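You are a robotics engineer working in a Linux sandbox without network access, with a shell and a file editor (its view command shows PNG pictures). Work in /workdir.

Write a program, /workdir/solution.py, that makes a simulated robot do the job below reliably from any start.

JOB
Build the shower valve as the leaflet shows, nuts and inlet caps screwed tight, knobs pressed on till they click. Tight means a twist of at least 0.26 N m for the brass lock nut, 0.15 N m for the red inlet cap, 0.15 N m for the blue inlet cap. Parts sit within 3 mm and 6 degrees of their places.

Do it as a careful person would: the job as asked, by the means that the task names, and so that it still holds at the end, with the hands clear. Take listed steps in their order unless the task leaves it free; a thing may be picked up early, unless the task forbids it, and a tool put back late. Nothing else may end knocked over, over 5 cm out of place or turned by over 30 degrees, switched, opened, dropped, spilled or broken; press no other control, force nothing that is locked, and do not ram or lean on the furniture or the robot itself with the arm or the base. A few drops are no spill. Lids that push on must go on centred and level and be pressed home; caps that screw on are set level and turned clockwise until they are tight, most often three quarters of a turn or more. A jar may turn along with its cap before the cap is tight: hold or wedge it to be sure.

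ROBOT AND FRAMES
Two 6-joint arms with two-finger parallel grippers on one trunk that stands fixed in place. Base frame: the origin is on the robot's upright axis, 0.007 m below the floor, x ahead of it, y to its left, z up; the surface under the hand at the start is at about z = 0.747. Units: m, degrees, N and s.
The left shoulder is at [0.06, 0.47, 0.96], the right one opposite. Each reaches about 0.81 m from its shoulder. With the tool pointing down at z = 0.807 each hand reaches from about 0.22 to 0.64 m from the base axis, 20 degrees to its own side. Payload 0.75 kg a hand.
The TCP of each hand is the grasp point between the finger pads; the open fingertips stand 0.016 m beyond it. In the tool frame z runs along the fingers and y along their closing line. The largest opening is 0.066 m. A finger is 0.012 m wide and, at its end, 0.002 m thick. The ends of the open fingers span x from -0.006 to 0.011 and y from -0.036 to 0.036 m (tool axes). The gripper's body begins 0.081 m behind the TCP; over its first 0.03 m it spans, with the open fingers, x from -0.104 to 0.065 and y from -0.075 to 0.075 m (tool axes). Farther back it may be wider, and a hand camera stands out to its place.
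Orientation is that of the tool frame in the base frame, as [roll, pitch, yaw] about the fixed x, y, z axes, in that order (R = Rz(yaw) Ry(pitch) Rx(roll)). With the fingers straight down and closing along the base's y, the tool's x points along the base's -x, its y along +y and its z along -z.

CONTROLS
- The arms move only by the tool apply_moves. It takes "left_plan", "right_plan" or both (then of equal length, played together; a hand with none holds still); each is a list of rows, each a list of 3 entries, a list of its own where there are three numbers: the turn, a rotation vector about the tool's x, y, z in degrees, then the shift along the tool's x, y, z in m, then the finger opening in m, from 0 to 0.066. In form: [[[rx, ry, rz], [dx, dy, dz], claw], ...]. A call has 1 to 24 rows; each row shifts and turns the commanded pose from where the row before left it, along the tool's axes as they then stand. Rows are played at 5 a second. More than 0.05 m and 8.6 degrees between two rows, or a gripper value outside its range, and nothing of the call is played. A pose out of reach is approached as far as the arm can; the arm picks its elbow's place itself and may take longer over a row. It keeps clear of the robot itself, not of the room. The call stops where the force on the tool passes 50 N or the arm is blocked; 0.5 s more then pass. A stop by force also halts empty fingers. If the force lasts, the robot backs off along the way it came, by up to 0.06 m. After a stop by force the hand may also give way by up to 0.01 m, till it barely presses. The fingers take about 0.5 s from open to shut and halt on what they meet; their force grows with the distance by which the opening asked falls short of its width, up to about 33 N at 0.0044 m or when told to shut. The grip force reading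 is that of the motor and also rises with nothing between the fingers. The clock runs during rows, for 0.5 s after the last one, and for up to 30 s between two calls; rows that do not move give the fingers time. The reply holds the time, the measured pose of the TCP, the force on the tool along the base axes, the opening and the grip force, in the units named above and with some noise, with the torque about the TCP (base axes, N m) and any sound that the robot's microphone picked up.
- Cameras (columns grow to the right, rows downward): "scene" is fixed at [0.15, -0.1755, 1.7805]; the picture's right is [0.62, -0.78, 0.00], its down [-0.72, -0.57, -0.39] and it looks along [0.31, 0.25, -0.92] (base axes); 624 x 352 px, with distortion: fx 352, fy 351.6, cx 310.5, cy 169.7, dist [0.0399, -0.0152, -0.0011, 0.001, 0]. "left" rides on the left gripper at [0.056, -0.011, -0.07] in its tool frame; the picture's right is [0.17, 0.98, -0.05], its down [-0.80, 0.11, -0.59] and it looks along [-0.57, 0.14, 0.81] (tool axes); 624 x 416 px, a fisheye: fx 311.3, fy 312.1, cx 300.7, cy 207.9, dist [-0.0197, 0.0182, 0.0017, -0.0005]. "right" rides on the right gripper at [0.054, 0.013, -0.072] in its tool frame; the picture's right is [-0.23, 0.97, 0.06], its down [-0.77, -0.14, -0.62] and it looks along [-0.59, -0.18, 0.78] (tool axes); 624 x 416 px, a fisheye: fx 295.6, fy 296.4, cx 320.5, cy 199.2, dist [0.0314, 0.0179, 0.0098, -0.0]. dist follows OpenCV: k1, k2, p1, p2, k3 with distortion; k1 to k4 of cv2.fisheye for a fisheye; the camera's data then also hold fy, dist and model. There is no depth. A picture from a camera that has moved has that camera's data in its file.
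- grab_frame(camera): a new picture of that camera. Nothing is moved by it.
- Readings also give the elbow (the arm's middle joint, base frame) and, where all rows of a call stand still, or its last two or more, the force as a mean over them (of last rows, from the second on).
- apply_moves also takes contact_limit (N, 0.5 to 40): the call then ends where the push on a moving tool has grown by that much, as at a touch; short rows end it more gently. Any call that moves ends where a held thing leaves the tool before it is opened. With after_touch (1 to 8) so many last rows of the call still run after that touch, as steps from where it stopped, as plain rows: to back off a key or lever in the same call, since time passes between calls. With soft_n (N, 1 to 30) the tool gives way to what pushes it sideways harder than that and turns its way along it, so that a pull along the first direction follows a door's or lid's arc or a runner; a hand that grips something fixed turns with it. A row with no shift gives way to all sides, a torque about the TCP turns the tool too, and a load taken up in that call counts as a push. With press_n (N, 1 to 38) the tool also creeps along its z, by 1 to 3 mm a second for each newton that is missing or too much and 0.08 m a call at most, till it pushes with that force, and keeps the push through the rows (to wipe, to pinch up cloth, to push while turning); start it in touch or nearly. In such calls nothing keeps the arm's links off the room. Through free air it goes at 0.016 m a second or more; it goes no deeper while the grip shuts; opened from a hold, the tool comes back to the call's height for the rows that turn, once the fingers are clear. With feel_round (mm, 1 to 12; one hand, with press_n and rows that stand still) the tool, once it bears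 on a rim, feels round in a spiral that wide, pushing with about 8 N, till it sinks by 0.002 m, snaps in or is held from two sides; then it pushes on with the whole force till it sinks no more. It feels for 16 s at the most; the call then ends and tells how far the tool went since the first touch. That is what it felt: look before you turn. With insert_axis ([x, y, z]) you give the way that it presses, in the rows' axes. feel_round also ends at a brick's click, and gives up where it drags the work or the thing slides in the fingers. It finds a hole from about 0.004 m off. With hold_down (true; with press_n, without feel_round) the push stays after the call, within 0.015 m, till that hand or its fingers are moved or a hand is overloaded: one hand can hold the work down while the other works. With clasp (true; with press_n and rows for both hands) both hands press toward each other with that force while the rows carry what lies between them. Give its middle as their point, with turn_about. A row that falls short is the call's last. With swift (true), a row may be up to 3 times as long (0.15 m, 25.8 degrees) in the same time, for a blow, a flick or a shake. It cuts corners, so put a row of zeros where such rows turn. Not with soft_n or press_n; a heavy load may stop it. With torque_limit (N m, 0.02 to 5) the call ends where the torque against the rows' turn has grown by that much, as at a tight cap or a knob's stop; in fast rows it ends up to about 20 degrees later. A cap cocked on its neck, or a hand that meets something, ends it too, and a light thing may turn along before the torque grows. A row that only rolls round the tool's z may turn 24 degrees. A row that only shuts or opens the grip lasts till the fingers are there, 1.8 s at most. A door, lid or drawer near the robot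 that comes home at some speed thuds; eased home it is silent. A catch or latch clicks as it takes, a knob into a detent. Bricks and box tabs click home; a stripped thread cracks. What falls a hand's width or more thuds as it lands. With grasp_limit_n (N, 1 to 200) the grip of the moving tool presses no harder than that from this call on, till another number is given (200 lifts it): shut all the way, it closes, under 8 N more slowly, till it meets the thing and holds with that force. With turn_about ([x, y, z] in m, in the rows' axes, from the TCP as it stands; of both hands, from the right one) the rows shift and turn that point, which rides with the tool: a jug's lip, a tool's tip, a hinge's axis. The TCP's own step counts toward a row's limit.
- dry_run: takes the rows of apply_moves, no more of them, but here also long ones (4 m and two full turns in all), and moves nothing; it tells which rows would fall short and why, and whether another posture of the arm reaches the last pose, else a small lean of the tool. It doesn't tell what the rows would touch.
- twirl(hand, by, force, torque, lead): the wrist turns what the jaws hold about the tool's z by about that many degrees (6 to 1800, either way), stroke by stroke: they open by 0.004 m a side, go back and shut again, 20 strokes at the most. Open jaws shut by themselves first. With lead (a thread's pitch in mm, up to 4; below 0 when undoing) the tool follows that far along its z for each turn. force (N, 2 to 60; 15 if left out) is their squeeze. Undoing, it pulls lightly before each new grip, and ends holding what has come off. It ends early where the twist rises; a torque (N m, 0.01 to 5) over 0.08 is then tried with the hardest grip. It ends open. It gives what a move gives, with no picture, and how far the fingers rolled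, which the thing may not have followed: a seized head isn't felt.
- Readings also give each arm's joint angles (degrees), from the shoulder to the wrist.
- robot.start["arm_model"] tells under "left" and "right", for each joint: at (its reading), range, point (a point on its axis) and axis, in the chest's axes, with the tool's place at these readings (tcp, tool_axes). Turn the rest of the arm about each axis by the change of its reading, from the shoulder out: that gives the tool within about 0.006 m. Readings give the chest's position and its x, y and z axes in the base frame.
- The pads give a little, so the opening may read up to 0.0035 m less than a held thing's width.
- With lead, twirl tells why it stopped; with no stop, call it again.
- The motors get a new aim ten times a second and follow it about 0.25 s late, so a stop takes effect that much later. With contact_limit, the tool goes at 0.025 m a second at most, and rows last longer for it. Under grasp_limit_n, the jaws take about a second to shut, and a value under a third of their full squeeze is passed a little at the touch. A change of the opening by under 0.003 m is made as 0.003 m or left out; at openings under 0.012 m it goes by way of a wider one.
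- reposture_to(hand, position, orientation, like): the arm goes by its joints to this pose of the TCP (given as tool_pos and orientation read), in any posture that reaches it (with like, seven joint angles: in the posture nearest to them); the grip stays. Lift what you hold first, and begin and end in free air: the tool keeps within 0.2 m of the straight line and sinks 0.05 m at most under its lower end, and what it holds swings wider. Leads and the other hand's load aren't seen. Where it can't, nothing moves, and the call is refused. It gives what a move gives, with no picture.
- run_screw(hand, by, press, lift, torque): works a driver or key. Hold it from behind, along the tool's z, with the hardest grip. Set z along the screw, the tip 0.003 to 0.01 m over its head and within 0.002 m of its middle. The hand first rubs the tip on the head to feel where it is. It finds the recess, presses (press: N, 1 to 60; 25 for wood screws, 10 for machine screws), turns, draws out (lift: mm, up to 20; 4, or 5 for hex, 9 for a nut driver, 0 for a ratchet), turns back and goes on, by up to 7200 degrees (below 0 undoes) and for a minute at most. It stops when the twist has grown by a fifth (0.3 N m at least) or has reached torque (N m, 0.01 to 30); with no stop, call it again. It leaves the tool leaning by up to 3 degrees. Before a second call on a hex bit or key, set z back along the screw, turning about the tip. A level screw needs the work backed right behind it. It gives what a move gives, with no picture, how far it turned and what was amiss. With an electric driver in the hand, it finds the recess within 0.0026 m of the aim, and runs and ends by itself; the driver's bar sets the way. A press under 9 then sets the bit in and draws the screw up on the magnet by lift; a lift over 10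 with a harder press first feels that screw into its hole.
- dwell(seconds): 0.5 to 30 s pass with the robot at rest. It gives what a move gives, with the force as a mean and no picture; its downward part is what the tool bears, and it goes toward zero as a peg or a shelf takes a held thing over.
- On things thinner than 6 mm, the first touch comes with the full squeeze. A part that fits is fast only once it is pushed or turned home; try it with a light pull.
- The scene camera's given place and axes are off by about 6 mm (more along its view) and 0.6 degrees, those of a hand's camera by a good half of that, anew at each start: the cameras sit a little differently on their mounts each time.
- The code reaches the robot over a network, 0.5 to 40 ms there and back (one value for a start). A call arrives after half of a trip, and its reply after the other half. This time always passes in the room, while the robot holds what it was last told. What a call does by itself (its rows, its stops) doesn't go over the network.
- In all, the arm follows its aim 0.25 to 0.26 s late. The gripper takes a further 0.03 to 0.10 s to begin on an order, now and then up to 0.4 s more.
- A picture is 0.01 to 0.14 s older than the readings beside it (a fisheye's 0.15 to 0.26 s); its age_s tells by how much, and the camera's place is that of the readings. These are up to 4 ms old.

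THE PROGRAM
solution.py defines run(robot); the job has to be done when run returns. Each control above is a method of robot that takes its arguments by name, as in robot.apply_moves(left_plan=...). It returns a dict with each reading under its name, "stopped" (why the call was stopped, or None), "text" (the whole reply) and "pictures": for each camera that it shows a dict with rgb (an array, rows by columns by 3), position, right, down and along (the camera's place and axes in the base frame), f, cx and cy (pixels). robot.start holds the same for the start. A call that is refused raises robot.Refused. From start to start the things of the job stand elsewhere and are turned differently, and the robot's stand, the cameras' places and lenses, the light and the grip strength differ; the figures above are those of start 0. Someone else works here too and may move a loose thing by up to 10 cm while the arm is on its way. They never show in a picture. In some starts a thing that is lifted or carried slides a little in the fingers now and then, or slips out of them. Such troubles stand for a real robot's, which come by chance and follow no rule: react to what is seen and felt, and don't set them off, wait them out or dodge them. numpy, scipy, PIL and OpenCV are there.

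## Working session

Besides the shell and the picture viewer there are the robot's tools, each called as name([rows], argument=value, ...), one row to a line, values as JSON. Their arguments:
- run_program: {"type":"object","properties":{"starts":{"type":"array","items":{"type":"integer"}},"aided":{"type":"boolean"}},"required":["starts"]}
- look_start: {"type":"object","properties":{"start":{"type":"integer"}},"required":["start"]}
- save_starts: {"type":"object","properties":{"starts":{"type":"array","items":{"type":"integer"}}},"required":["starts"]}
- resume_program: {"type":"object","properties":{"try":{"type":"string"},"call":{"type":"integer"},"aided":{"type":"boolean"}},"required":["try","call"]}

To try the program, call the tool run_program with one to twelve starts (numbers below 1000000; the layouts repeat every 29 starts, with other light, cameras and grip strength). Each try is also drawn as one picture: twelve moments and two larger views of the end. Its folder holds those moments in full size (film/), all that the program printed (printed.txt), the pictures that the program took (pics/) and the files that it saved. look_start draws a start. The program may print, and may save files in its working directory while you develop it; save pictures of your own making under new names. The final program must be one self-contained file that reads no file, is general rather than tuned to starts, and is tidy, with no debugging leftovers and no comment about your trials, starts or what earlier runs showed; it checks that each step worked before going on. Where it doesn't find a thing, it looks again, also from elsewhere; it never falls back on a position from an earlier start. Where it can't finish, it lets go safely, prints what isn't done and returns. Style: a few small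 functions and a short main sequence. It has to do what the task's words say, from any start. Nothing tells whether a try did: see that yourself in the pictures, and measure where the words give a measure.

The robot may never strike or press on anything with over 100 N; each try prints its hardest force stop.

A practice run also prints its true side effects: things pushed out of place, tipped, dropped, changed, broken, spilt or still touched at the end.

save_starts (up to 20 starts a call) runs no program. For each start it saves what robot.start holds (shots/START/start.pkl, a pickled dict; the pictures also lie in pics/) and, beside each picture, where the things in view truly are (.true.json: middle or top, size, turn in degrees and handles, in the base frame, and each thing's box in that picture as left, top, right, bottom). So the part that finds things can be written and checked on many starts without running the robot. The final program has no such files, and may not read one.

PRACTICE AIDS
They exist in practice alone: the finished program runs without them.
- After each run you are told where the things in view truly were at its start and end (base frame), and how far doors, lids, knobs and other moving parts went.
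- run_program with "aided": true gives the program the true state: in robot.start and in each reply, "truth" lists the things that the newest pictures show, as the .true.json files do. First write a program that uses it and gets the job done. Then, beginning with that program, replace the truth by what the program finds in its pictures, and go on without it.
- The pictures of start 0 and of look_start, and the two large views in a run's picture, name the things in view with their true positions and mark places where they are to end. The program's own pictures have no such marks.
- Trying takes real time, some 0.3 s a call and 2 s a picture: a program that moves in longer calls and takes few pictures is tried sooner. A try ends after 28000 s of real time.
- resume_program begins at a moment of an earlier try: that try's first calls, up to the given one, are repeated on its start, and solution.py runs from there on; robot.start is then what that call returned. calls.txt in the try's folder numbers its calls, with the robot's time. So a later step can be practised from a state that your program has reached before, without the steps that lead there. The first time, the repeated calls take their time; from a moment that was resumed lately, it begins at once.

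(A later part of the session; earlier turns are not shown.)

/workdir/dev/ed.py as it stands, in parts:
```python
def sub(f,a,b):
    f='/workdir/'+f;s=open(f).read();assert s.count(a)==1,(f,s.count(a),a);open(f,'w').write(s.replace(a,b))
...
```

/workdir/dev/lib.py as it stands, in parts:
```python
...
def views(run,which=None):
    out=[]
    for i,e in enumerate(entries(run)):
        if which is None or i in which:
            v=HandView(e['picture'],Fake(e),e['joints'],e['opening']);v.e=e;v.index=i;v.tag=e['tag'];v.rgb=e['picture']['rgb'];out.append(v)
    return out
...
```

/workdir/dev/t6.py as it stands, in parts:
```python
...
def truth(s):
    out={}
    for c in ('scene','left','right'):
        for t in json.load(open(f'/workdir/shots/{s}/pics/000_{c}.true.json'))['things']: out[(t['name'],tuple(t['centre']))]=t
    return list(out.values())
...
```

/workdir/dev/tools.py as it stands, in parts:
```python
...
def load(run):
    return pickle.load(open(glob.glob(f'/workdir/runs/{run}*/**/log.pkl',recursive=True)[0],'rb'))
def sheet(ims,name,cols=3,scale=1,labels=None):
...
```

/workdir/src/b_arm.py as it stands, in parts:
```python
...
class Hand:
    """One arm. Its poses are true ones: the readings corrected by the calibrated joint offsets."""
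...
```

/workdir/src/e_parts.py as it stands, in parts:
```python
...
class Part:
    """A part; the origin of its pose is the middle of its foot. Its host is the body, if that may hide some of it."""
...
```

```bash
cd /workdir; cat src/f_bench.py src/g_handling.py
```

```text
# ---------------------------------------------------------------- the bench

KIT = {'left': {STRAINER: 2, RED_CAP: 1, BLUE_CAP: 1, FLOW: 2, THERMOSTAT: 1, NUT: 3, STOP_RING: 1},
       'right': {SLEEVE: 3, TRIM_RING: 3, FLOW_KNOB: 2, HEAT_KNOB: 1}}
STANDING = [np.eye(3)]
PROPPED = [turn(UP * yaw * DEG) @ turn(Y * 17 * DEG) for yaw in range(0, 360, 45)]
FALLEN = [turn(UP * yaw * DEG) @ turn(Y * np.pi / 2) for yaw in range(0, 360, 12)] + [turn(Y * np.pi)]


class Bench:
    """The hands, the body and what is known of the parts and of the free places on the table."""

    def __init__(self, robot):
        self.hands = [Hand(robot, side) for side in SHOULDER]
        self.hand, self.body = self.hands[1], None
        self.loose, self.mounted, self.mistaken = [], [], []
        self.places = grid(0.6, 0.015) + [0.5, 0, 0]
        self.plain = np.zeros(len(self.places))

    @property
    def table(self):
        return self.body.pose[2, 3]

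    @property
    def roof(self):
        """A height above everything that stands on the table."""
        return self.table + max(85, *(slab[5] for slab in self.body.slabs)) * self.body.size + 20 * MM

    def clearance(self, points, *ignored):
        """How far the points stay from the body and the parts, when they come down from above."""
        points = points[points[:, 2] < self.roof]
        local = carry(inverse(self.body.pose), points) / self.body.size
        gaps = [np.maximum(beside(local, slab), local[:, 2] - slab[5]) * self.body.size
                for slab in BODY_SLABS + [PLATE]]
        posts = np.array([post for part in self.loose + self.mounted if part not in ignored for post in part.posts])
        if len(posts):
            gaps += list(np.maximum(length(points[:, :2] - posts[:, None, :2]) - posts[:, 2:3],
                                    points[:, 2] - posts[:, 3:]))
        return np.min(gaps, initial=0.1)

    def park(self):
        self.hand.travel(pointing([0.3, 0.9 * SHOULDER[self.hand.side][1], 1.0], 0), 0.95)

    def use(self, hand):
        """Makes this the working hand, with the other one out of its way."""
        if hand is not self.hand:
            self.park()
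        self.hand = hand

    def nearest_hand(self, point):
        return min(self.hands, key=lambda hand: length(point - SHOULDER[hand.side]) - 0.12 * (hand is self.hand))

    def go(self, pose, load=np.zeros((0, 3))):
        """Takes the hand, with the points of its load, over everything else to the pose."""
        points = np.r_[hull(OPEN), load]
        self.hand.travel(pose, self.roof - min((points @ end[2, :3]).min() for end in (self.hand.pose, pose)))

    def look_at(self, point, distance, yaw=0, lean=0):
        """A picture of a point from above everything else."""
        hand = self.hand
        poses = [vantage(hand, point, distance, hand.bearing(point) + share * yaw * DEG, more * DEG)
                 for share in (1, 0.5, 0) for more in sorted(range(-30, 55, 5), key=lambda more: abs(more - lean))]
        poses = [nudged(pose, UP * max(0, self.roof - carry(pose, hull(OPEN))[:, 2].min())) for pose in poses]
        self.go(next(filter(hand.reaches, poses), hand.pose))
        if hand.claw not in (0, OPEN):
            hand.grip(OPEN)
        return hand.look()

    def lookout(self, tool, point, load=np.zeros((0, 3))):
        """The lowest free pose above a tool pose, and one beside it from which the camera faces the point."""
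        points, camera = np.r_[hull(OPEN), load], tool @ self.hand.mount
        ray = camera[:3, :3] @ [0, -0.3, 1]
        for rise in np.arange(0.02, 0.2, 0.01):
            way = point - camera[:3, 3] - UP * rise
            aside = way - ray * way[2] / min(ray[2], -0.3)
            above, aside = nudged(tool, UP * rise), aside * [1, 1, 0]
            poses = [above] + list(itertools.takewhile(self.hand.reaches, line(above, nudged(above, aside))))
            if min(self.clearance(carry(pose, np.r_[points, hull(0)])) for pose in poses) > 13 * MM:
                break
        return above, poses[-1]

    def refit_body(self, view):
        """Corrects the body's pose by a view; tells whether the body is about where it was."""
        doubt = [2 * MM] * 3 + [0.1 * DEG] * 2 + [1 * DEG]
        level = frame(turn(swing(self.body.pose[:3, 2], UP)) @ self.body.pose[:3, :3], self.body.pose[:3, 3])
        pose, share, _ = max((fit_edges([view], level, self.body.edges, reaches, doubt) for reaches in
                              ((5, 4, 3, 2, 1.5), (16, 12, 9, 7, 5, 4, 3, 2, 1.5))), key=lambda fit: fit[1])
        if share > 0.45:
            self.body.pose = pose
        return share > 0.45

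    def seek_body(self):
        """Finds the body anew, wherever it was moved to."""
        for yaw, lean in ((0, 10), (30, 20), (-30, 20)):
            view = self.look_at(self.body.pose[:3, 3], 0.36, yaw, lean)
            pose, share, _ = find_body(view, self.body, 0.15, np.arange(0, 360, 6) * DEG)
            if share > 0.5:
                self.body.pose = pose
                return
        raise Trouble('the valve body is not found')

    def scan(self, points, yaw=0):
        """Pictures of these points of the table."""
        views = [self.look_at(np.r_[point[:2], self.table], 0.28, yaw) for point in points]
        for view in views:
            self.plain = np.maximum(self.plain, view.plain_round(self.places + UP * self.table))
        return views

    def scan_side(self, yaw=0):
        """Pictures of the working hand's side of the table."""
        x, side = self.body.pose[0, 3], np.sign(SHOULDER[self.hand.side][1])
        return self.scan([(max(x + ahead, 0.24), side * aside) for ahead, aside in (
            (0.16, 0.04), (0.17, 0.23), (0.17, 0.43), (0.02, 0.42), (0.02, 0.21), (-0.13, 0.16), (-0.13, 0.38))], yaw)

    def spot_parts(self, views, wanted, rests):
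        """Notes the best sightings of the wanted kinds, up to the wanted number of each."""
        found = []
        for kind in wanted:
            others = self.loose + self.mounted + [part for part in self.mistaken if part.kind == kind]
            guesses = [part for view in views for part in sightings(view, kind, rests, self.body) if part.score > 0.45]
            found += distinct([confirmed(part, views, self.body) for part in distinct(guesses, others)[:10]], others)
        found = distinct([part for part in found if part.score > 0.5])
        self.loose += [part for kind, count in wanted.items() for part in [p for p in found if p.kind == kind][:count]]

    def examine(self, part):
        """The part as it shows from near by, in whichever way it rests there."""
        self.use(self.nearest_hand(part.middle))
        views = [self.look_at(part.middle, 0.2)]
        best = best_rest(part, views, STANDING + PROPPED, self.body)
        if best.score < 0.72 or tilt(part.pose) > 30 * DEG or tilt(best.pose) > 5 * DEG:
            views += [self.look_at(part.middle, 0.22, yaw, 25) for yaw in (60, -60)]
            best = best_rest(part, views, STANDING + PROPPED + FALLEN, self.body)
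        return best

    def searches(self, kind, near):
        """Looks farther and farther for a kind of part, pausing after each round."""
        yield
        if near is not None:
            self.use(self.nearest_hand(near))
            heading = turn(UP * self.hand.bearing(near))
            views = self.scan(near + np.array([(-0.12, 0, 0), (-0.02, 0.08, 0), (-0.02, -0.08, 0)]) @ heading.T)
            for rests in (STANDING, FALLEN):
                yield self.spot_parts(views, {kind: 2}, rests)
        for yaw, hand in itertools.product((25, -35), sorted(self.hands, key=lambda hand: kind not in KIT[hand.side])):
            self.use(hand)
            views = self.scan_side(yaw)
            for rests in (STANDING, FALLEN):
                yield self.spot_parts(views, {kind: 2}, rests)


def best_rest(part, views, rests, body):
    """The best fit to the views of a part that rests near its place in any of the given ways."""
    ground = np.r_[part.middle[:2], body.pose[2, 3] + 5 * MM]
    guesses = [part] + [part.resting(rest, ground) for rest in rests]
    guesses = [guess.best_shift(views[0], views[0].camera, grid(20 * MM, 1 * MM)) for guess in guesses]
    fits = []
    for guess in guesses[:2] + ranked(guesses[2:])[:len(rests) // 3]:
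        fit = replace(guess, host=body).fitted(views, (8, 6, 4, 3, 2, 2), 6 * MM, 8 * DEG)
        scores = [fit.fitted([view], (3, 2, 1.5), 1 * MM, 1 * DEG).likeness(view)[0] for view in views]
        fits.append(replace(fit, score=np.mean(scores) - 0.03 * (tilt(fit.pose) > 5 * DEG)))
    return ranked(fits)[0]


# ---------------------------------------------------------------- handling

GRIP_HEIGHT = {STRAINER: 33, RED_CAP: 12, BLUE_CAP: 12, FLOW: 50, THERMOSTAT: 50, NUT: 8, STOP_RING: 5.5, SLEEVE: 34,
               TRIM_RING: 4, FLOW_KNOB: 14, HEAT_KNOB: 18}


@dataclass(frozen=True)
class Grip:
    """How the fingers hold a part: round its axis, leaning against it, and how high on it."""
    yaw: float
    lean: float
    height: float

    def tool(self, part):
        contact = np.array([np.clip(3 + 8 * self.lean, 0, 7), 0, 13]) * MM
        place = frame(turn(swing(UP, part.pose[:3, 2])), part.at(self.height))
        return place @ pointing(np.zeros(3), self.yaw, self.lean) @ frame(at=-contact)

    def width(self, part):
        return 2 * part.size * min(radius for radius, foot, _ in part.kind.drums if foot < self.height)

    def opening(self, part):
        return round(min(OPEN, self.width(part) + 11 * MM), 3)


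def grip_cost(bench, hand, part, grip, *ignored):
    """What speaks against a grip: being out of reach, near the joints' ends or near other things."""
    pose = grip.tool(part)
    if not hand.reaches(pose, nudged(pose, UP * 0.045)):
        return np.inf
    joints = joints_for(hand.side, pose)
    cramped = np.maximum(0, 1 - np.minimum(joints - JOINT_RANGE[0], JOINT_RANGE[1] - joints) / (15 * DEG)) ** 2
    room = bench.clearance(carry(pose, hull(grip.opening(part))), part, *ignored)
    return cramped.sum() + 0.1 * abs(joints[[3, 5]]).sum() + 3 * max(0, 1 - room / (12 * MM)) ** 2


def best_grip(bench, hand, part, lean, *ignored):
    grips = [Grip(hand.bearing(part.middle) + yaw * DEG, lean, GRIP_HEIGHT[part.kind]) for yaw in range(-160, 161, 10)]
    return min(((grip_cost(bench, hand, part, grip, *ignored), grip) for grip in grips), key=lambda pair: pair[0])


def plan(bench, hand, part, goal, *ignored):
    """The cost and the two grips of the best way to take a part and set it at a goal."""
    best = np.inf, None, None
    for lean in np.array(sorted(range(-20, 60, 4), key=abs)) * DEG:
        if 2 * abs(lean) < best[0]:
            (taking, first), (setting, last) = (best_grip(bench, hand, at, lean, part, *ignored) for at in (part, goal))
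            best = min(best, (2 * abs(lean) + taking + setting, first, last), key=lambda way: way[0])
    return best
```

```bash
cd /workdir; cat dev/lib.py dev/exp.py dev/t23.py dev/ed.py dev/tools.py
```

```text
"""development only: loads the source pieces and records what a try sees"""
import glob,pickle,time,os,sys
os.environ.setdefault('OPENBLAS_NUM_THREADS','1')
for _f in sorted(glob.glob('/workdir/src/[a-y]_*.py')): exec(compile(open(_f).read(),_f,'exec'))
cv2.setNumThreads(1)
np.set_printoptions(precision=2,suppress=True,linewidth=200)
LOG=[];STATE={'tag':'','calls':0}
def extra(r):
    return [l for l in r['text'].split('\n') if not l.startswith(('left_','right_','chest','time','left joints allow','right joints allow','stops so far'))]
class Rec:
    def __init__(s,robot): s.r=robot;s.start=robot.start;s.Refused=robot.Refused
    def __getattr__(s,n):
        def f(**k):
            r=getattr(s.r,n)(**k);STATE['calls']+=1
            if n!='grab_frame':
                with open('moves.pks','ab') as f: pickle.dump((STATE['calls'],n,k,{a:b for a,b in r.items() if a not in ('pictures','text','truth')}),f)
            if 'truth' in r: STATE['truth']=r['truth']
            if 'time' in r: STATE['time']=r['time']
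            if n!='grab_frame' and extra(r): print('   #',STATE['calls'],' | '.join(extra(r)).replace('; the commanded pose is now the measured one','*'))
            return r
        return f
_look=Hand.look
def look(self,tag=None):
    v=_look(self);v.index=len(LOG)
    e=dict(picture=v.picture,side=self.side,joints=v.joints,opening=v.opening,offsets=self.offsets,mount=self.mount,given_mount=self.given_mount,tag=tag or STATE['tag'],truth=STATE.get('truth'),call=STATE['calls'],force=self.reading('wrist_force'))
    with open('log.pks','ab') as f: pickle.dump(e,f)
    LOG.append(None)
    return v
Hand.look=look
def show(h,tag=''):
    t=h.pose
    print(tag,'#%d'%STATE['calls'],np.round(t[:3,3]*1000,1),'z',np.round(t[:2,2]/DEG,1),'yaw',round(np.arctan2(-t[1,0],-t[0,0])/DEG,1),'F',h.reading('wrist_force'),'M',h.reading('moment'),'w',h.reading('width'),h.reading('grip_force'))
class Fake:
    def __init__(s,e): s.side,s.offsets,s.mount,s.given_mount=e['side'],e['offsets'],e['mount'],e['given_mount']
def entries(run,name='log'):
    with open(glob.glob(f'/workdir/runs/{run}/{name}.pks')[0],'rb') as f:
        while True:
            try: yield pickle.load(f)
            except EOFError: return
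def views(run,which=None):
    out=[]
    for i,e in enumerate(entries(run)):
        if which is None or i in which:
            v=HandView(e['picture'],Fake(e),e['joints'],e['opening']);v.e=e;v.index=i;v.tag=e['tag'];v.rgb=e['picture']['rgb'];out.append(v)
    return out
def start_number(): return int(os.getcwd().split('start')[-1].split('_')[0])
from tools import sheet,plot
def setup(robot):
    c=pickle.load(open(f'/workdir/tmp/cal{start_number()}.pkl','rb'));robot=Rec(robot);hands=[]
    for side,(o,m,g) in zip(('left','right'),c['hands']):
        h=Hand.__new__(Hand);h.robot,h.side,h.reply=robot,side,robot.start
        h.offsets,h.mount,h.given_mount=o,m,g;h.senses=np.zeros(6);h.aim=aim_for(side,h.joints,h.senses,0);h.claw=OPEN;h.sounds='';hands.append(h)
    return robot,Body(*c['body']),*hands
def crop(v,p,half=60):
    u=v.pixels(carry(inverse(v.camera),p)).round().astype(int)
    return cv2.getRectSubPix(np.ascontiguousarray(v.picture['rgb']),(2*half+1,2*half+1),(float(u[0]),float(u[1])))
def overlay(v,things,centre=None,half=70,s=3,gamma=0.7):
    c=inverse(v.camera)
    if centre is None: centre=things[0].at(things[0].kind.height/2)
    u=v.pixels(carry(c,centre)).round()
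    im=cv2.resize(crop(v,centre,half),None,fx=s,fy=s,interpolation=cv2.INTER_CUBIC);im=(255*(im/255)**gamma).astype(np.uint8)
    for t,col in zip(things,[(0,255,0),(0,255,255),(255,0,255)]*20):
        rel=c@t.pose;p,_=t.edges(inverse(rel)[:3,3])
        for q in (v.pixels(carry(rel,p))-u+half+0.5)*s-0.5:
            x,y=np.round(q).astype(int)
            if 0<=x<im.shape[1] and 0<=y<im.shape[0]: im[y,x]=col;im[y,x-1]=col
    return im
def triangulate(obs,x0):
    r=least_squares(lambda x:np.concatenate([v.pixels(carry(inverse(v.camera),x))-u for v,u in obs]),x0);return r.x,abs(r.fun).max()
def surveyviews(s,run='014'):
    c=pickle.load(open(f'/workdir/tmp/cal{s}.pkl','rb'));V=[v for v in views(f'{run}_start{s}') if v.tag=='survey']
    for v in V: v.hand.offsets,v.hand.mount,_=c['hands'][v.hand.side=='right']
    return Body(*c['body']),V
from lib import *
U=np.array([MM,MM,MM,DEG,DEG,DEG])
KINDS={k.name:k for s in KIT.values() for k in s}
def park(h):
    s=1 if h.side=='left' else -1
    h.claw=OPEN;h.travel(pointing([0.3,0.42*s,1.0],0),0.95)
def save(B,name):
    pickle.dump((B.body.pose,[[(p.kind.name,p.pose) for p in ps] for ps in (B.loose,B.mounted)]),open(f'/workdir/tmp/state{start_number()}_{name}.pkl','wb'));print('saved',name,STATE['calls'])
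def begin(robot,name):
    robot,body,L,R=setup(robot);B=Bench((L,R),body)
    body.pose,ps=pickle.load(open(f'/workdir/tmp/state{start_number()}_{name}.pkl','rb'))
    B.loose,B.mounted=[[Part(KINDS[n],p,body.size) for n,p in q] for q in ps]
    return B,L,R
PICS=[]
def snap(v,things,**k):
    PICS.append(overlay(v,things,**dict(dict(half=100,s=1.25),**k)));sheet(PICS,'a',cols=6)
def refit(v,p,span,lean):
    q=p.refound(v,span*MM,lean*DEG);print('  fit',v.index,(gap(q.pose,p.pose)/U)[:5].round(1),round(q.score,2));assert q.score>0.4;p.pose=q.pose
def pick(B,h,p,g,force=200):
    h.claw=OPEN
    h.travel(nudged(g.tool(p),UP*(p.kind.height-g.height+30)*MM),B.table+0.15);v=h.look(p.kind.name);refit(v,p,12,1);snap(v,[p])
    h.claw=g.opening(p)
    h.settle(nudged(g.tool(p),UP*8*MM),2*MM);ok=h.settle(g.tool(p));h.grip(0,grasp_limit_n=force);print('  shut',ok,gap(h.pose,g.tool(p))[:3]/MM,h.reading('width'),round(g.width(p),4))
    held=inverse(h.pose)@p.pose
    h.glide(nudged(h.pose,UP*0.04));v=h.look(p.kind.name);p.pose=v.tool@held;refit(v,p,3,3);snap(v,[p])
    B.loose.remove(p)
    return inverse(v.tool)@p.pose
def toolfor(h,held,goal,g):
    t=g.tool(goal);t=nudged(t,0,swing((t@held)[:3,2],goal.pose[:3,2]));return nudged(t,goal.pose[:3,3]-(t@held)[:3,3])
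class Job:
    def __init__(s,B,h,kind,place,z,force=200,lean=None):
        s.B,s.h,s.kind,s.place=B,h,kind,place
        s.stack=[p for p in B.mounted if length((p.middle-s.goal(0).middle)[:2])<0.01]
        (c,g1,s.g),s.p=min([(plan(B,h,p,s.goal(z),*s.stack),p) for p in B.loose if p.kind==kind],key=lambda a:a[0][0])
        print(kind.name,'cost',round(c,2),'lean',round(g1.lean/DEG),'yaws',round((g1.yaw-h.bearing(s.p.middle))/DEG),round((s.g.yaw-h.bearing(s.goal(0).middle))/DEG))
        s.held=pick(B,h,s.p,g1,force)
    def goal(s,z): return Part(s.kind,s.B.body.spot(s.place,z),s.B.body.size)
    def tool(s,z): return toolfor(s.h,s.held,s.goal(z),s.g)
    def over(s,z):
        s.h.travel(s.tool(z),s.B.table+0.145+s.g.height*MM);s.look()
    def look(s):
        v=s.h.look(s.kind.name);b=s.B.body.pose;sh=s.B.refit_body(v);print('  body',(gap(s.B.body.pose,b)/U).round(1),round(sh,2))
        s.p.pose=v.tool@s.held;refit(v,s.p,2,2);s.held=inverse(v.tool)@s.p.pose;snap(v,[s.p,s.B.body])
    def rel(s,tag=''):
        h=s.h;print('  rel',tag,'#%d'%STATE['calls'],(gap(h.pose@s.held,s.goal(0).pose)[:3]/s.B.body.size).round(1),'F',h.reading('wrist_force'),'Mz',h.reading('moment')[2],'w',h.reading('width'))
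    def down(s,*zs):
        for z in zs: s.h.glide(s.tool(z),step=0.004);s.rel(z)
    def feel(s,n=6,w=4):
        s.h.play(s.h.rest(2),press_n=n,feel_round=w,insert_axis=list(-s.h.pose[2,:3]));s.h.aim=s.h.joints;s.rel('feel')
    def leave(s):
        h=s.h;s.p.pose=h.pose@s.held;h.grip(s.g.opening(s.p));h.glide(nudged(h.pose,UP*(s.kind.height-s.g.height+25)*MM));h.grip(OPEN)
        v=h.look(s.kind.name);s.B.refit_body(v);s.p.pose=s.p.refound(v,4*MM,2*DEG).pose;snap(v,[s.p,s.B.body]);s.B.mounted.append(s.p)
        print('  sits',(gap(s.p.pose,s.goal(0).pose)[:3]/s.B.body.size).round(1),round(tilt(s.p.pose)/DEG,1))
def jac(side,q): return np.array([gap(forward(side,q+1e-4*e),forward(side,q))/1e-4 for e in np.eye(6)]).T
def steer(h,aim,rest=3,**o):
    h.play(rows_along(path_between(h.side,h.aim,aim,0.004,4*DEG),h.claw)+h.rest(rest),**o);h.aim=h.joints if h.reply['stopped'] else aim
STIFF=np.array([100,265,227,60,60,10.4])
def press(h,pose,force,at=None,rest=2,**o):
    now=h.joints;q=joints_for(h.side,pose)-h.offsets;J=jac(h.side,q)
    F=-UP*force;M=np.cross((at-pose[:3,3]) if at is not None else np.zeros(3),F)
    steer(h,q+np.clip((q-now)/(0.12*DEG),-1,1)*h.slack(q)+J.T@np.r_[F,M]/STIFF,rest,**o)
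def relax(h): steer(h,h.joints,1)
def depth(j): return gap(j.h.pose@j.held,j.goal(0).pose)[2]/j.B.body.size
def push(j,target,most,step=5):
    F=0;z=depth(j);out=[]
    for _ in range(30):
        press(j.h,j.tool(max(z-step,target-2)),F,j.goal(z).at(0));z,was=depth(j),z
        out.append('%d:%s'%(F,','.join('%.1f'%x for x in gap(j.h.pose@j.held,j.goal(0).pose)[:3]/j.B.body.size)))
        if was-z<1.5:
            if F>=most: break
            F=min(most,F+5)
    print('  push',' '.join(out));j.rel();relax(j.h);j.rel()
def follow(h,poses,force,at=None,rest=2,**o):
    was=h.joints;lead=np.zeros(6);aims=[h.aim]
    for pose in poses:
        q=joints_for(h.side,pose)-h.offsets;F=-UP*force;M=np.cross((at-pose[:3,3]) if at is not None else np.zeros(3),F)
        lead=np.clip(lead+(q-was)/(0.12*DEG),-1,1);was=q
        aims.append(q+lead*h.slack(q)+jac(h.side,q).T@np.r_[F,M]/STIFF)
    h.play(rows_along([forward(h.side,a) for a in aims],h.claw)+h.rest(rest),**o);h.aim=h.joints if h.reply['stopped'] else aims[-1]
def orbit(pose,centre,angle): return frame(at=centre)@frame(turn(UP*angle))@frame(at=-centre)@pose
def resume_job(B,h,kind,place):
    j=Job.__new__(Job);j.B,j.h,j.kind,j.place=B,h,kind,place;j.held,j.g=pickle.load(open('/workdir/tmp/j.pkl','rb'));j.p=Part(kind,h.pose@j.held,B.body.size);return j
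def spin(j,by,force,z=None,rate=8,**o):
    z=depth(j) if z is None else z;y0=j.g.yaw;ps=[]
    for a in np.linspace(0,by,int(abs(by)/rate)+2)[1:]:
        j.g=replace(j.g,yaw=y0+a*DEG);ps.append(j.tool(z))
    follow(j.h,ps,force,j.goal(z).at(0),**o)
def where(j): return ','.join('%.1f'%x for x in gap(j.h.pose@j.held,j.goal(0).pose)[:3]/j.B.body.size)
def screw(j,torque,strokes=8):
    h=j.h;b=h.bearing(j.goal(0).middle);out=[]
    ok=lambda yaw:grip_cost(j.B,h,j.goal(depth(j)-4),replace(j.g,yaw=yaw),*j.stack)<2.2
    lo=hi=j.g.yaw
    while lo>b-150*DEG and ok(lo-10*DEG): lo-=10*DEG
    while hi<b+150*DEG and ok(hi+10*DEG): hi+=10*DEG
    z=depth(j);print('  stroke',round((lo-b)/DEG),round((hi-b)/DEG));total=0
    for k in range(strokes):
        y0=j.g.yaw;spin(j,(lo-y0)/DEG,3,z,torque_limit=torque)
        y=lo+(np.arctan2(-h.pose[0,1],h.pose[1,1])-lo+0.5)%(2*np.pi)-0.5;j.g=replace(j.g,yaw=y);total+=(y0-y)/DEG;z-=1.5*(y0-y)/2/np.pi
        out.append('%d:%s/%.2f'%(total,where(j),h.reading('moment')[2]))
        if h.reply['stopped']: break
        relax(h);h.grip(j.g.opening(j.p));spin(j,(hi-y)/DEG,0,z);h.settle(j.tool(z));h.grip(0)
    for k in range(6):
        spin(j,-5,3,z,rest=5);out.append('%.2f'%h.reading('moment')[2])
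        if h.reading('moment')[2]>torque: break
    print('  screw',' '.join(out));relax(h)
from lib import *
from t6 import truth
ims=[]
for s in map(int,sys.argv[1:]):
    body,V=surveyviews(s);B=Bench.__new__(Bench);B.body=body;B.loose,B.mounted,B.mistaken=[],[],[];B.places=grid(0.6,0.015)+[0.5,0,0];t=time.time()
    for side in KIT: B.spot_parts([v for v in V if v.hand.side==side],KIT[side],STANDING)
    B.plain=np.max([v.plain_round(B.places+UP*B.table) for v in V],0)
    pickle.dump(([(p.kind.name,p.pose,p.score) for p in B.loose],B.plain),open(f'/workdir/tmp/det{s}.pkl','wb'))
    T=truth(s);miss=[t['name'] for t in T if 'body' not in t['name'] and not any(p.kind.name in t['name'] and length(p.middle-t['centre'])<0.013 for p in B.loose)]
    print(s,round(time.time()-t),len(B.loose),'missed',miss,[(p.kind.name,round(float(p.score),2)) for p in B.loose if p.score<0.63])
    im=np.zeros((260,480,3),np.uint8);f=lambda p:(int(240-p[1]*400),int(340-p[0]*400))
    for p,r in zip(B.places,B.plain):
        if r>0.028: cv2.circle(im,f(p),2,(0,200,0),-1)
    for p in B.loose: cv2.circle(im,f(p.middle),int(p.kind.radius*0.4),(255,255,0))
    cv2.polylines(im,[np.array([f(p) for p in carry(body.pose,outline(PLATE,5)[0]*body.size)])],True,(255,255,255))
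    for sh in SHOULDER.values(): cv2.circle(im,f(sh),int(0.68*400),(255,0,0))
    ims.append(im)
sheet(ims,'a'+sys.argv[1],cols=3)
def sub(f,a,b):
    f='/workdir/'+f;s=open(f).read();assert s.count(a)==1,(f,s.count(a),a);open(f,'w').write(s.replace(a,b))
def between(f,a,b,new):
    f='/workdir/'+f;s=open(f).read();i=s.index(a);j=s.index(b,i+1) if b else len(s);open(f,'w').write(s[:i]+new+s[j:])
import sys,glob
sys.path.insert(0,'/workdir/dev')
from base import *
def load(run):
    return pickle.load(open(glob.glob(f'/workdir/runs/{run}*/**/log.pkl',recursive=True)[0],'rb'))
def sheet(ims,name,cols=3,scale=1,labels=None):
    ims=[cv2.resize(np.ascontiguousarray(i),None,fx=scale,fy=scale,interpolation=cv2.INTER_CUBIC if scale>1 else cv2.INTER_AREA) for i in ims]
    h=max(i.shape[0] for i in ims);w=max(i.shape[1] for i in ims)
    W=np.zeros((h*((len(ims)+cols-1)//cols),w*cols,3),np.uint8)
    for k,i in enumerate(ims):
        i=np.ascontiguousarray(i if i.ndim==3 else np.dstack([i]*3))
        t=str(labels[k] if labels is not None else k)
        cv2.putText(i,t,(3,13),0,0.45,(0,0,0),3);cv2.putText(i,t,(3,13),0,0.45,(255,255,0),1)
        W[h*(k//cols):h*(k//cols)+i.shape[0],w*(k%cols):w*(k%cols)+i.shape[1]]=i
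    cv2.imwrite(f'/workdir/tmp/{name}.png',W[...,::-1])
def plot(series,w=460,h=300,dots=True):
    im=np.full((h,w,3),255,np.uint8);a=np.concatenate([np.asarray(s).reshape(-1,2) for s in series]);lo=a.min(0);hi=a.max(0)+1e-9
    f=lambda s:np.round((np.asarray(s)-lo)/(hi-lo)*[w-60,-(h-40)]+[45,h-20]).astype(np.int32)
    for ax in (0,1):
        st=10**np.floor(np.log10(hi[ax]-lo[ax]));st=st/5 if (hi-lo)[ax]/st<2 else st/2 if (hi-lo)[ax]/st<5 else st
        for t in np.arange(np.ceil(lo[ax]/st)*st,hi[ax],st):
            p=f([[t,lo[1]],[t,hi[1]]] if ax==0 else [[lo[0],t],[hi[0],t]]);cv2.line(im,p[0],p[1],(215,215,215))
            cv2.putText(im,f'{round(t,6):g}',(p[0][0]-8,h-5) if ax==0 else (2,p[0][1]+4),0,0.35,(0,0,0))
    for s,c in zip(series,[(220,0,0),(0,0,220),(0,150,0),(0,0,0),(200,120,0),(150,0,150)]*9):
        p=f(s);cv2.polylines(im,[p],False,c)
        if dots:
            for q in p: cv2.circle(im,q,2,c,-1)
    return im
```

```bash
cd /workdir/dev; python - <<'E'
from ed import *
sub('dev/lib.py',"class Fake:\n","class Fake:\n    camera_at=Hand.camera_at\n")
E
cat t6.py | head -30; (python t23.py 0 1 3 5 7 & python t23.py 8 14 20 22 23; wait)
```

```text
from lib import *
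import json
def truth(s):
    out={}
    for c in ('scene','left','right'):
        for t in json.load(open(f'/workdir/shots/{s}/pics/000_{c}.true.json'))['things']: out[(t['name'],tuple(t['centre']))]=t
    return list(out.values())
if __name__=='__main__':
  ims=[]
  for s in range(29):
    T=truth(s);b=[t for t in T if 'body' in t['name']]
    if not b: print(s,'none');continue
    b=b[0];k=b['size'][0]/220
    P=frame(turn(UP*b['yaw']*DEG),[*b['centre'][:2],b['foot_top_z'][0]])
    H=carry(P,np.c_[np.array(BORES+INLETS),np.zeros(5)]*k)
    dl=length((H-SHOULDER['left'])[:,:2]);dr=length((H-SHOULDER['right'])[:,:2])
    far=lambda n,side:max([length((np.array(t['centre'])-SHOULDER[side])[:2]) for t in T if n in t['name']]+[0])
    print(s,b['centre'][:2],int(b['yaw']),round(k*1e3,2),'L',(dl*100).round().astype(int),'R',(dr*100).round().astype(int),'cart %.2f nut %.2f str %.2f sleeve %.2f ring %.2f knob %.2f'%(far('cartr','left'),far('nut','left'),far('strain','left'),far('sleeve','right'),far('trim','right'),far('knob','right')))
    st=pickle.load(open(f'/workdir/shots/{s}/start.pkl','rb'));v=View(st['pictures']['scene'])
    xs=np.arange(0.8,0.1,-0.004);ys=np.arange(0.5,-0.4,-0.004)
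    G=np.stack(np.meshgrid(xs,ys,[P[2,3]+0.008],indexing='ij'),-1)[:,:,0]
    im=sample(np.float32(st['pictures']['scene']['rgb']),v.pixels(carry(inverse(v.camera),G))).astype(np.uint8)
    for sd in SHOULDER: im[abs(length((G-SHOULDER[sd])[...,:2])-0.585)<0.002]=(0,255,0)
    for h in H: cv2.circle(im,(int((0.5-h[1])/0.004),int((0.8-h[0])/0.004)),2,(255,0,255),-1)
    ims.append(im)
  sheet(ims,'a',cols=6)
0 18 20 missed [] []
1 19 20 missed ['flow cartridge', 'brass lock nut'] []
3 18 20 missed [] [('flow cartridge', 0.58)]
5 18 20 missed [] []
7 17 20 missed [] []
8 17 20 missed ['thermostat cartridge'] [('thermostat cartridge', 0.5)]
14 20 20 missed [] []
20 20 20 missed [] []
22 20 18 missed ['flow cartridge', 'chrome sleeve', 'thermostat cartridge', 'chrome sleeve', 'flow cartridge', 'temperature stop ring', 'inlet strainer', 'inlet strainer', 'brass lock nut', 'brass lock nut'] []
23 18 19 missed ['flow cartridge'] []
```

View /workdir/start0/pics/000_scene.png

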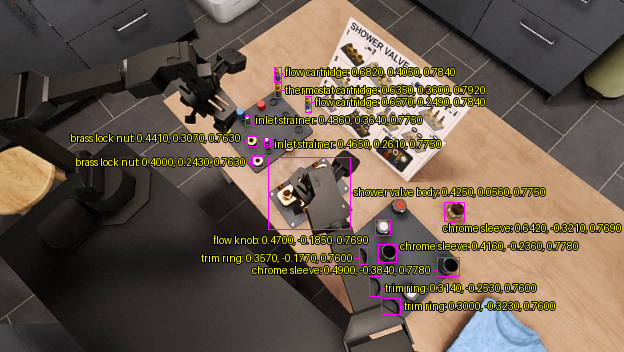

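```bash
cd /workdir/dev; python - <<'E'
from lib import *
from t6 import truth
a=cv2.imread('/workdir/tmp/a0.png');b=cv2.imread('/workdir/tmp/a8.png')
a[260:,960:]=b[260:,480:960]
cv2.imwrite('/workdir/tmp/a.png',np.r_[a,b[:260]])
for s in (1,22):
    d,_=pickle.load(open(f'/workdir/tmp/det{s}.pkl','rb'))
    K={k.name:k for q in KIT.values() for k in q}
    for t in truth(s):
        c=[Part(K[n],p,1.05*MM).middle-t['centre'] for n,p,sc in d if n in t['name']]
        if c: print(s,t['name'],np.round(t['centre'],3),np.round(min(c,key=length)*1000))
E
```

```text
1 flow cartridge [0.68 0.28 0.79] [11. -2.  5.]
1 chrome sleeve [ 0.65 -0.26  0.78] [ 6. -5.  7.]
1 trim ring [ 0.45 -0.27  0.76] [ 7. -2.  6.]
1 thermostat cartridge [0.69 0.18 0.79] [10. -2.  5.]
1 chrome sleeve [ 0.71 -0.42  0.77] [ 5. -5.  7.]
1 trim ring [ 0.43 -0.34  0.76] [ 6. -1.  6.]
1 flow cartridge [0.73 0.27 0.79] [ 9. -3.  9.]
1 chrome sleeve [ 0.6  -0.45  0.78] [ 7. -4.  5.]
1 trim ring [ 0.41 -0.47  0.76] [ 5. -0.  2.]
1 temperature stop ring [0.5  0.25 0.76] [11. -2.  3.]
1 inlet strainer [0.45 0.18 0.78] [ 9. -2.  4.]
1 inlet strainer [0.48 0.16 0.78] [ 9. -4.  3.]
1 brass lock nut [0.56 0.28 0.76] [11. -2.  5.]
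1 flow knob [ 0.54 -0.25  0.77] [ 7. -2.  6.]
1 brass lock nut [0.44 0.32 0.76] [11. -5. -7.]
22 flow cartridge [0.46 0.51 0.8 ] [16. -6.  3.]
22 chrome sleeve [0.61 0.   0.77] [  54. -272.    2.]
22 trim ring [ 0.41 -0.1   0.76] [ 5. -5. -2.]
22 thermostat cartridge [0.52 0.49 0.79] [15. -6.  3.]
22 chrome sleeve [ 0.67 -0.08  0.77] [  -8. -193.    2.]
22 trim ring [ 0.42 -0.17  0.76] [ 6. -5.  2.]
22 flow cartridge [0.53 0.4  0.79] [15. -6.  4.]
22 chrome sleeve [ 0.66 -0.26  0.77] [ 5. -8.  2.]
22 trim ring [ 0.46 -0.24  0.76] [ 9. -5. -1.]
22 temperature stop ring [0.34 0.33 0.76] [15. -7.  1.]
22 inlet strainer [0.33 0.52 0.78] [15. -3.  2.]
22 inlet strainer [0.29 0.4  0.78] [14. -2.  3.]
22 brass lock nut [0.24 0.53 0.77] [16. -2.  2.]
22 flow knob [ 0.48 -0.04  0.77] [ 6. -9.  2.]
22 brass lock nut [0.25 0.35 0.77] [17. -7. -2.]
```

View /workdir/tmp/a.png

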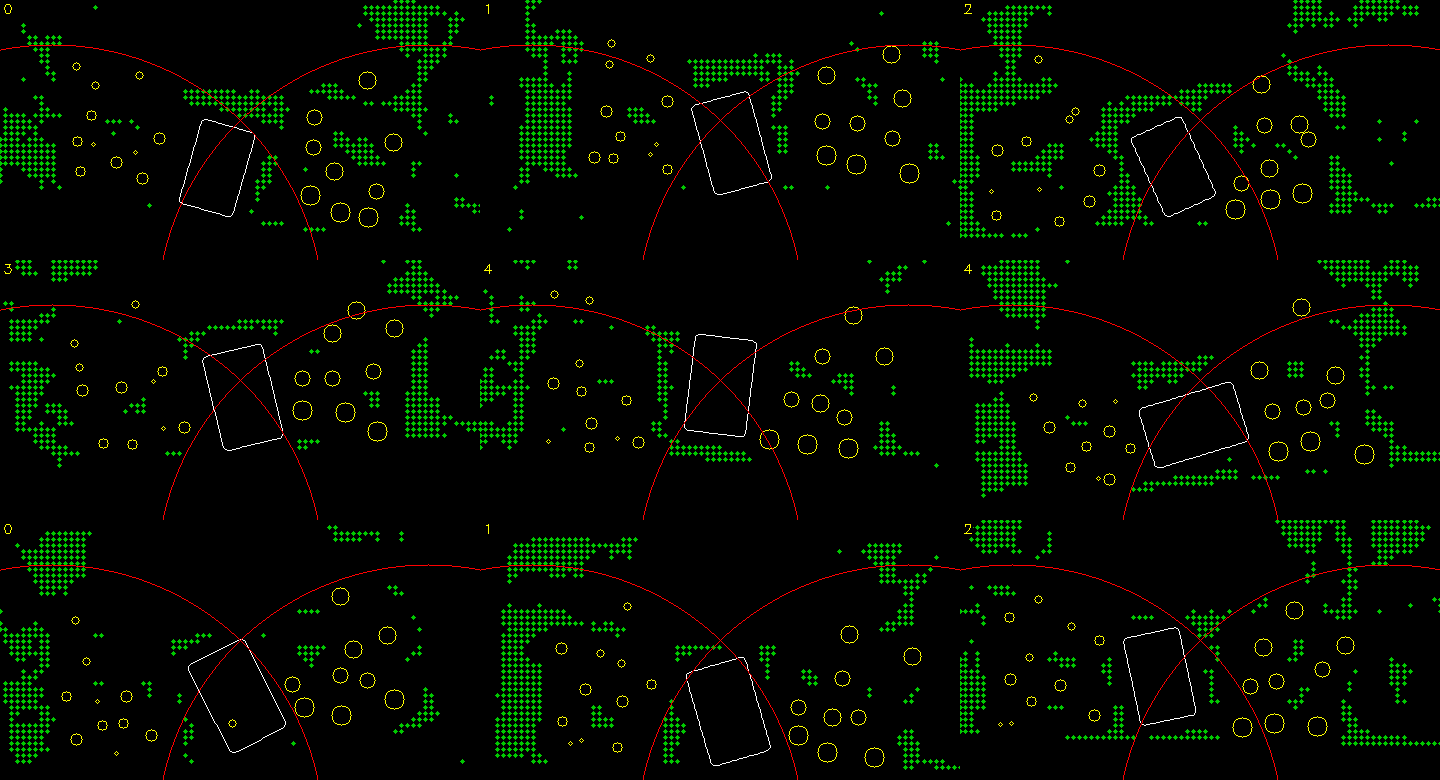

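```bash
cd /workdir; df -h . | tail -1; du -sh runs; ls runs/014_start3 runs/014_start3/pics | head -20; head -5 runs/014_start3/calls.txt; ls runs/026_start0/pics | head -8; cd dev; python - <<'E'
from lib import *
ims=[]
for s in (0,1,3,5,7,8,14,20,22,23):
    c=pickle.load(open(f'/workdir/tmp/cal{s}.pkl','rb'));V=views(f'014_start{s}')
    w=[(v.rgb.min(2)>190).mean() for v in V]
    ims.append(V[int(np.argmax(w))].rgb)
sheet(ims[:6],'a',cols=3,scale=0.85)
E
```

```text
/dev/vda        252G  2.9G   79G   4% /
1.2G	runs
runs/014_start3:
calls.txt
film
film.png
log.pks
pics
printed.txt
solution.py

runs/014_start3/pics:
000_left.json
000_left.png
000_right.json
000_right.png
000_scene.json
000_scene.png
005_left.json
005_left.png
008_left.json
008_left.png
1 3.6 s apply_moves
2 5.5 s apply_moves
3 6.5 s dwell
4 6.5 s grab_frame
5 8.3 s apply_moves
140_left.json
140_left.png
144_left.json
144_left.png
147_left.json
147_left.png
151_left.json
151_left.png
```

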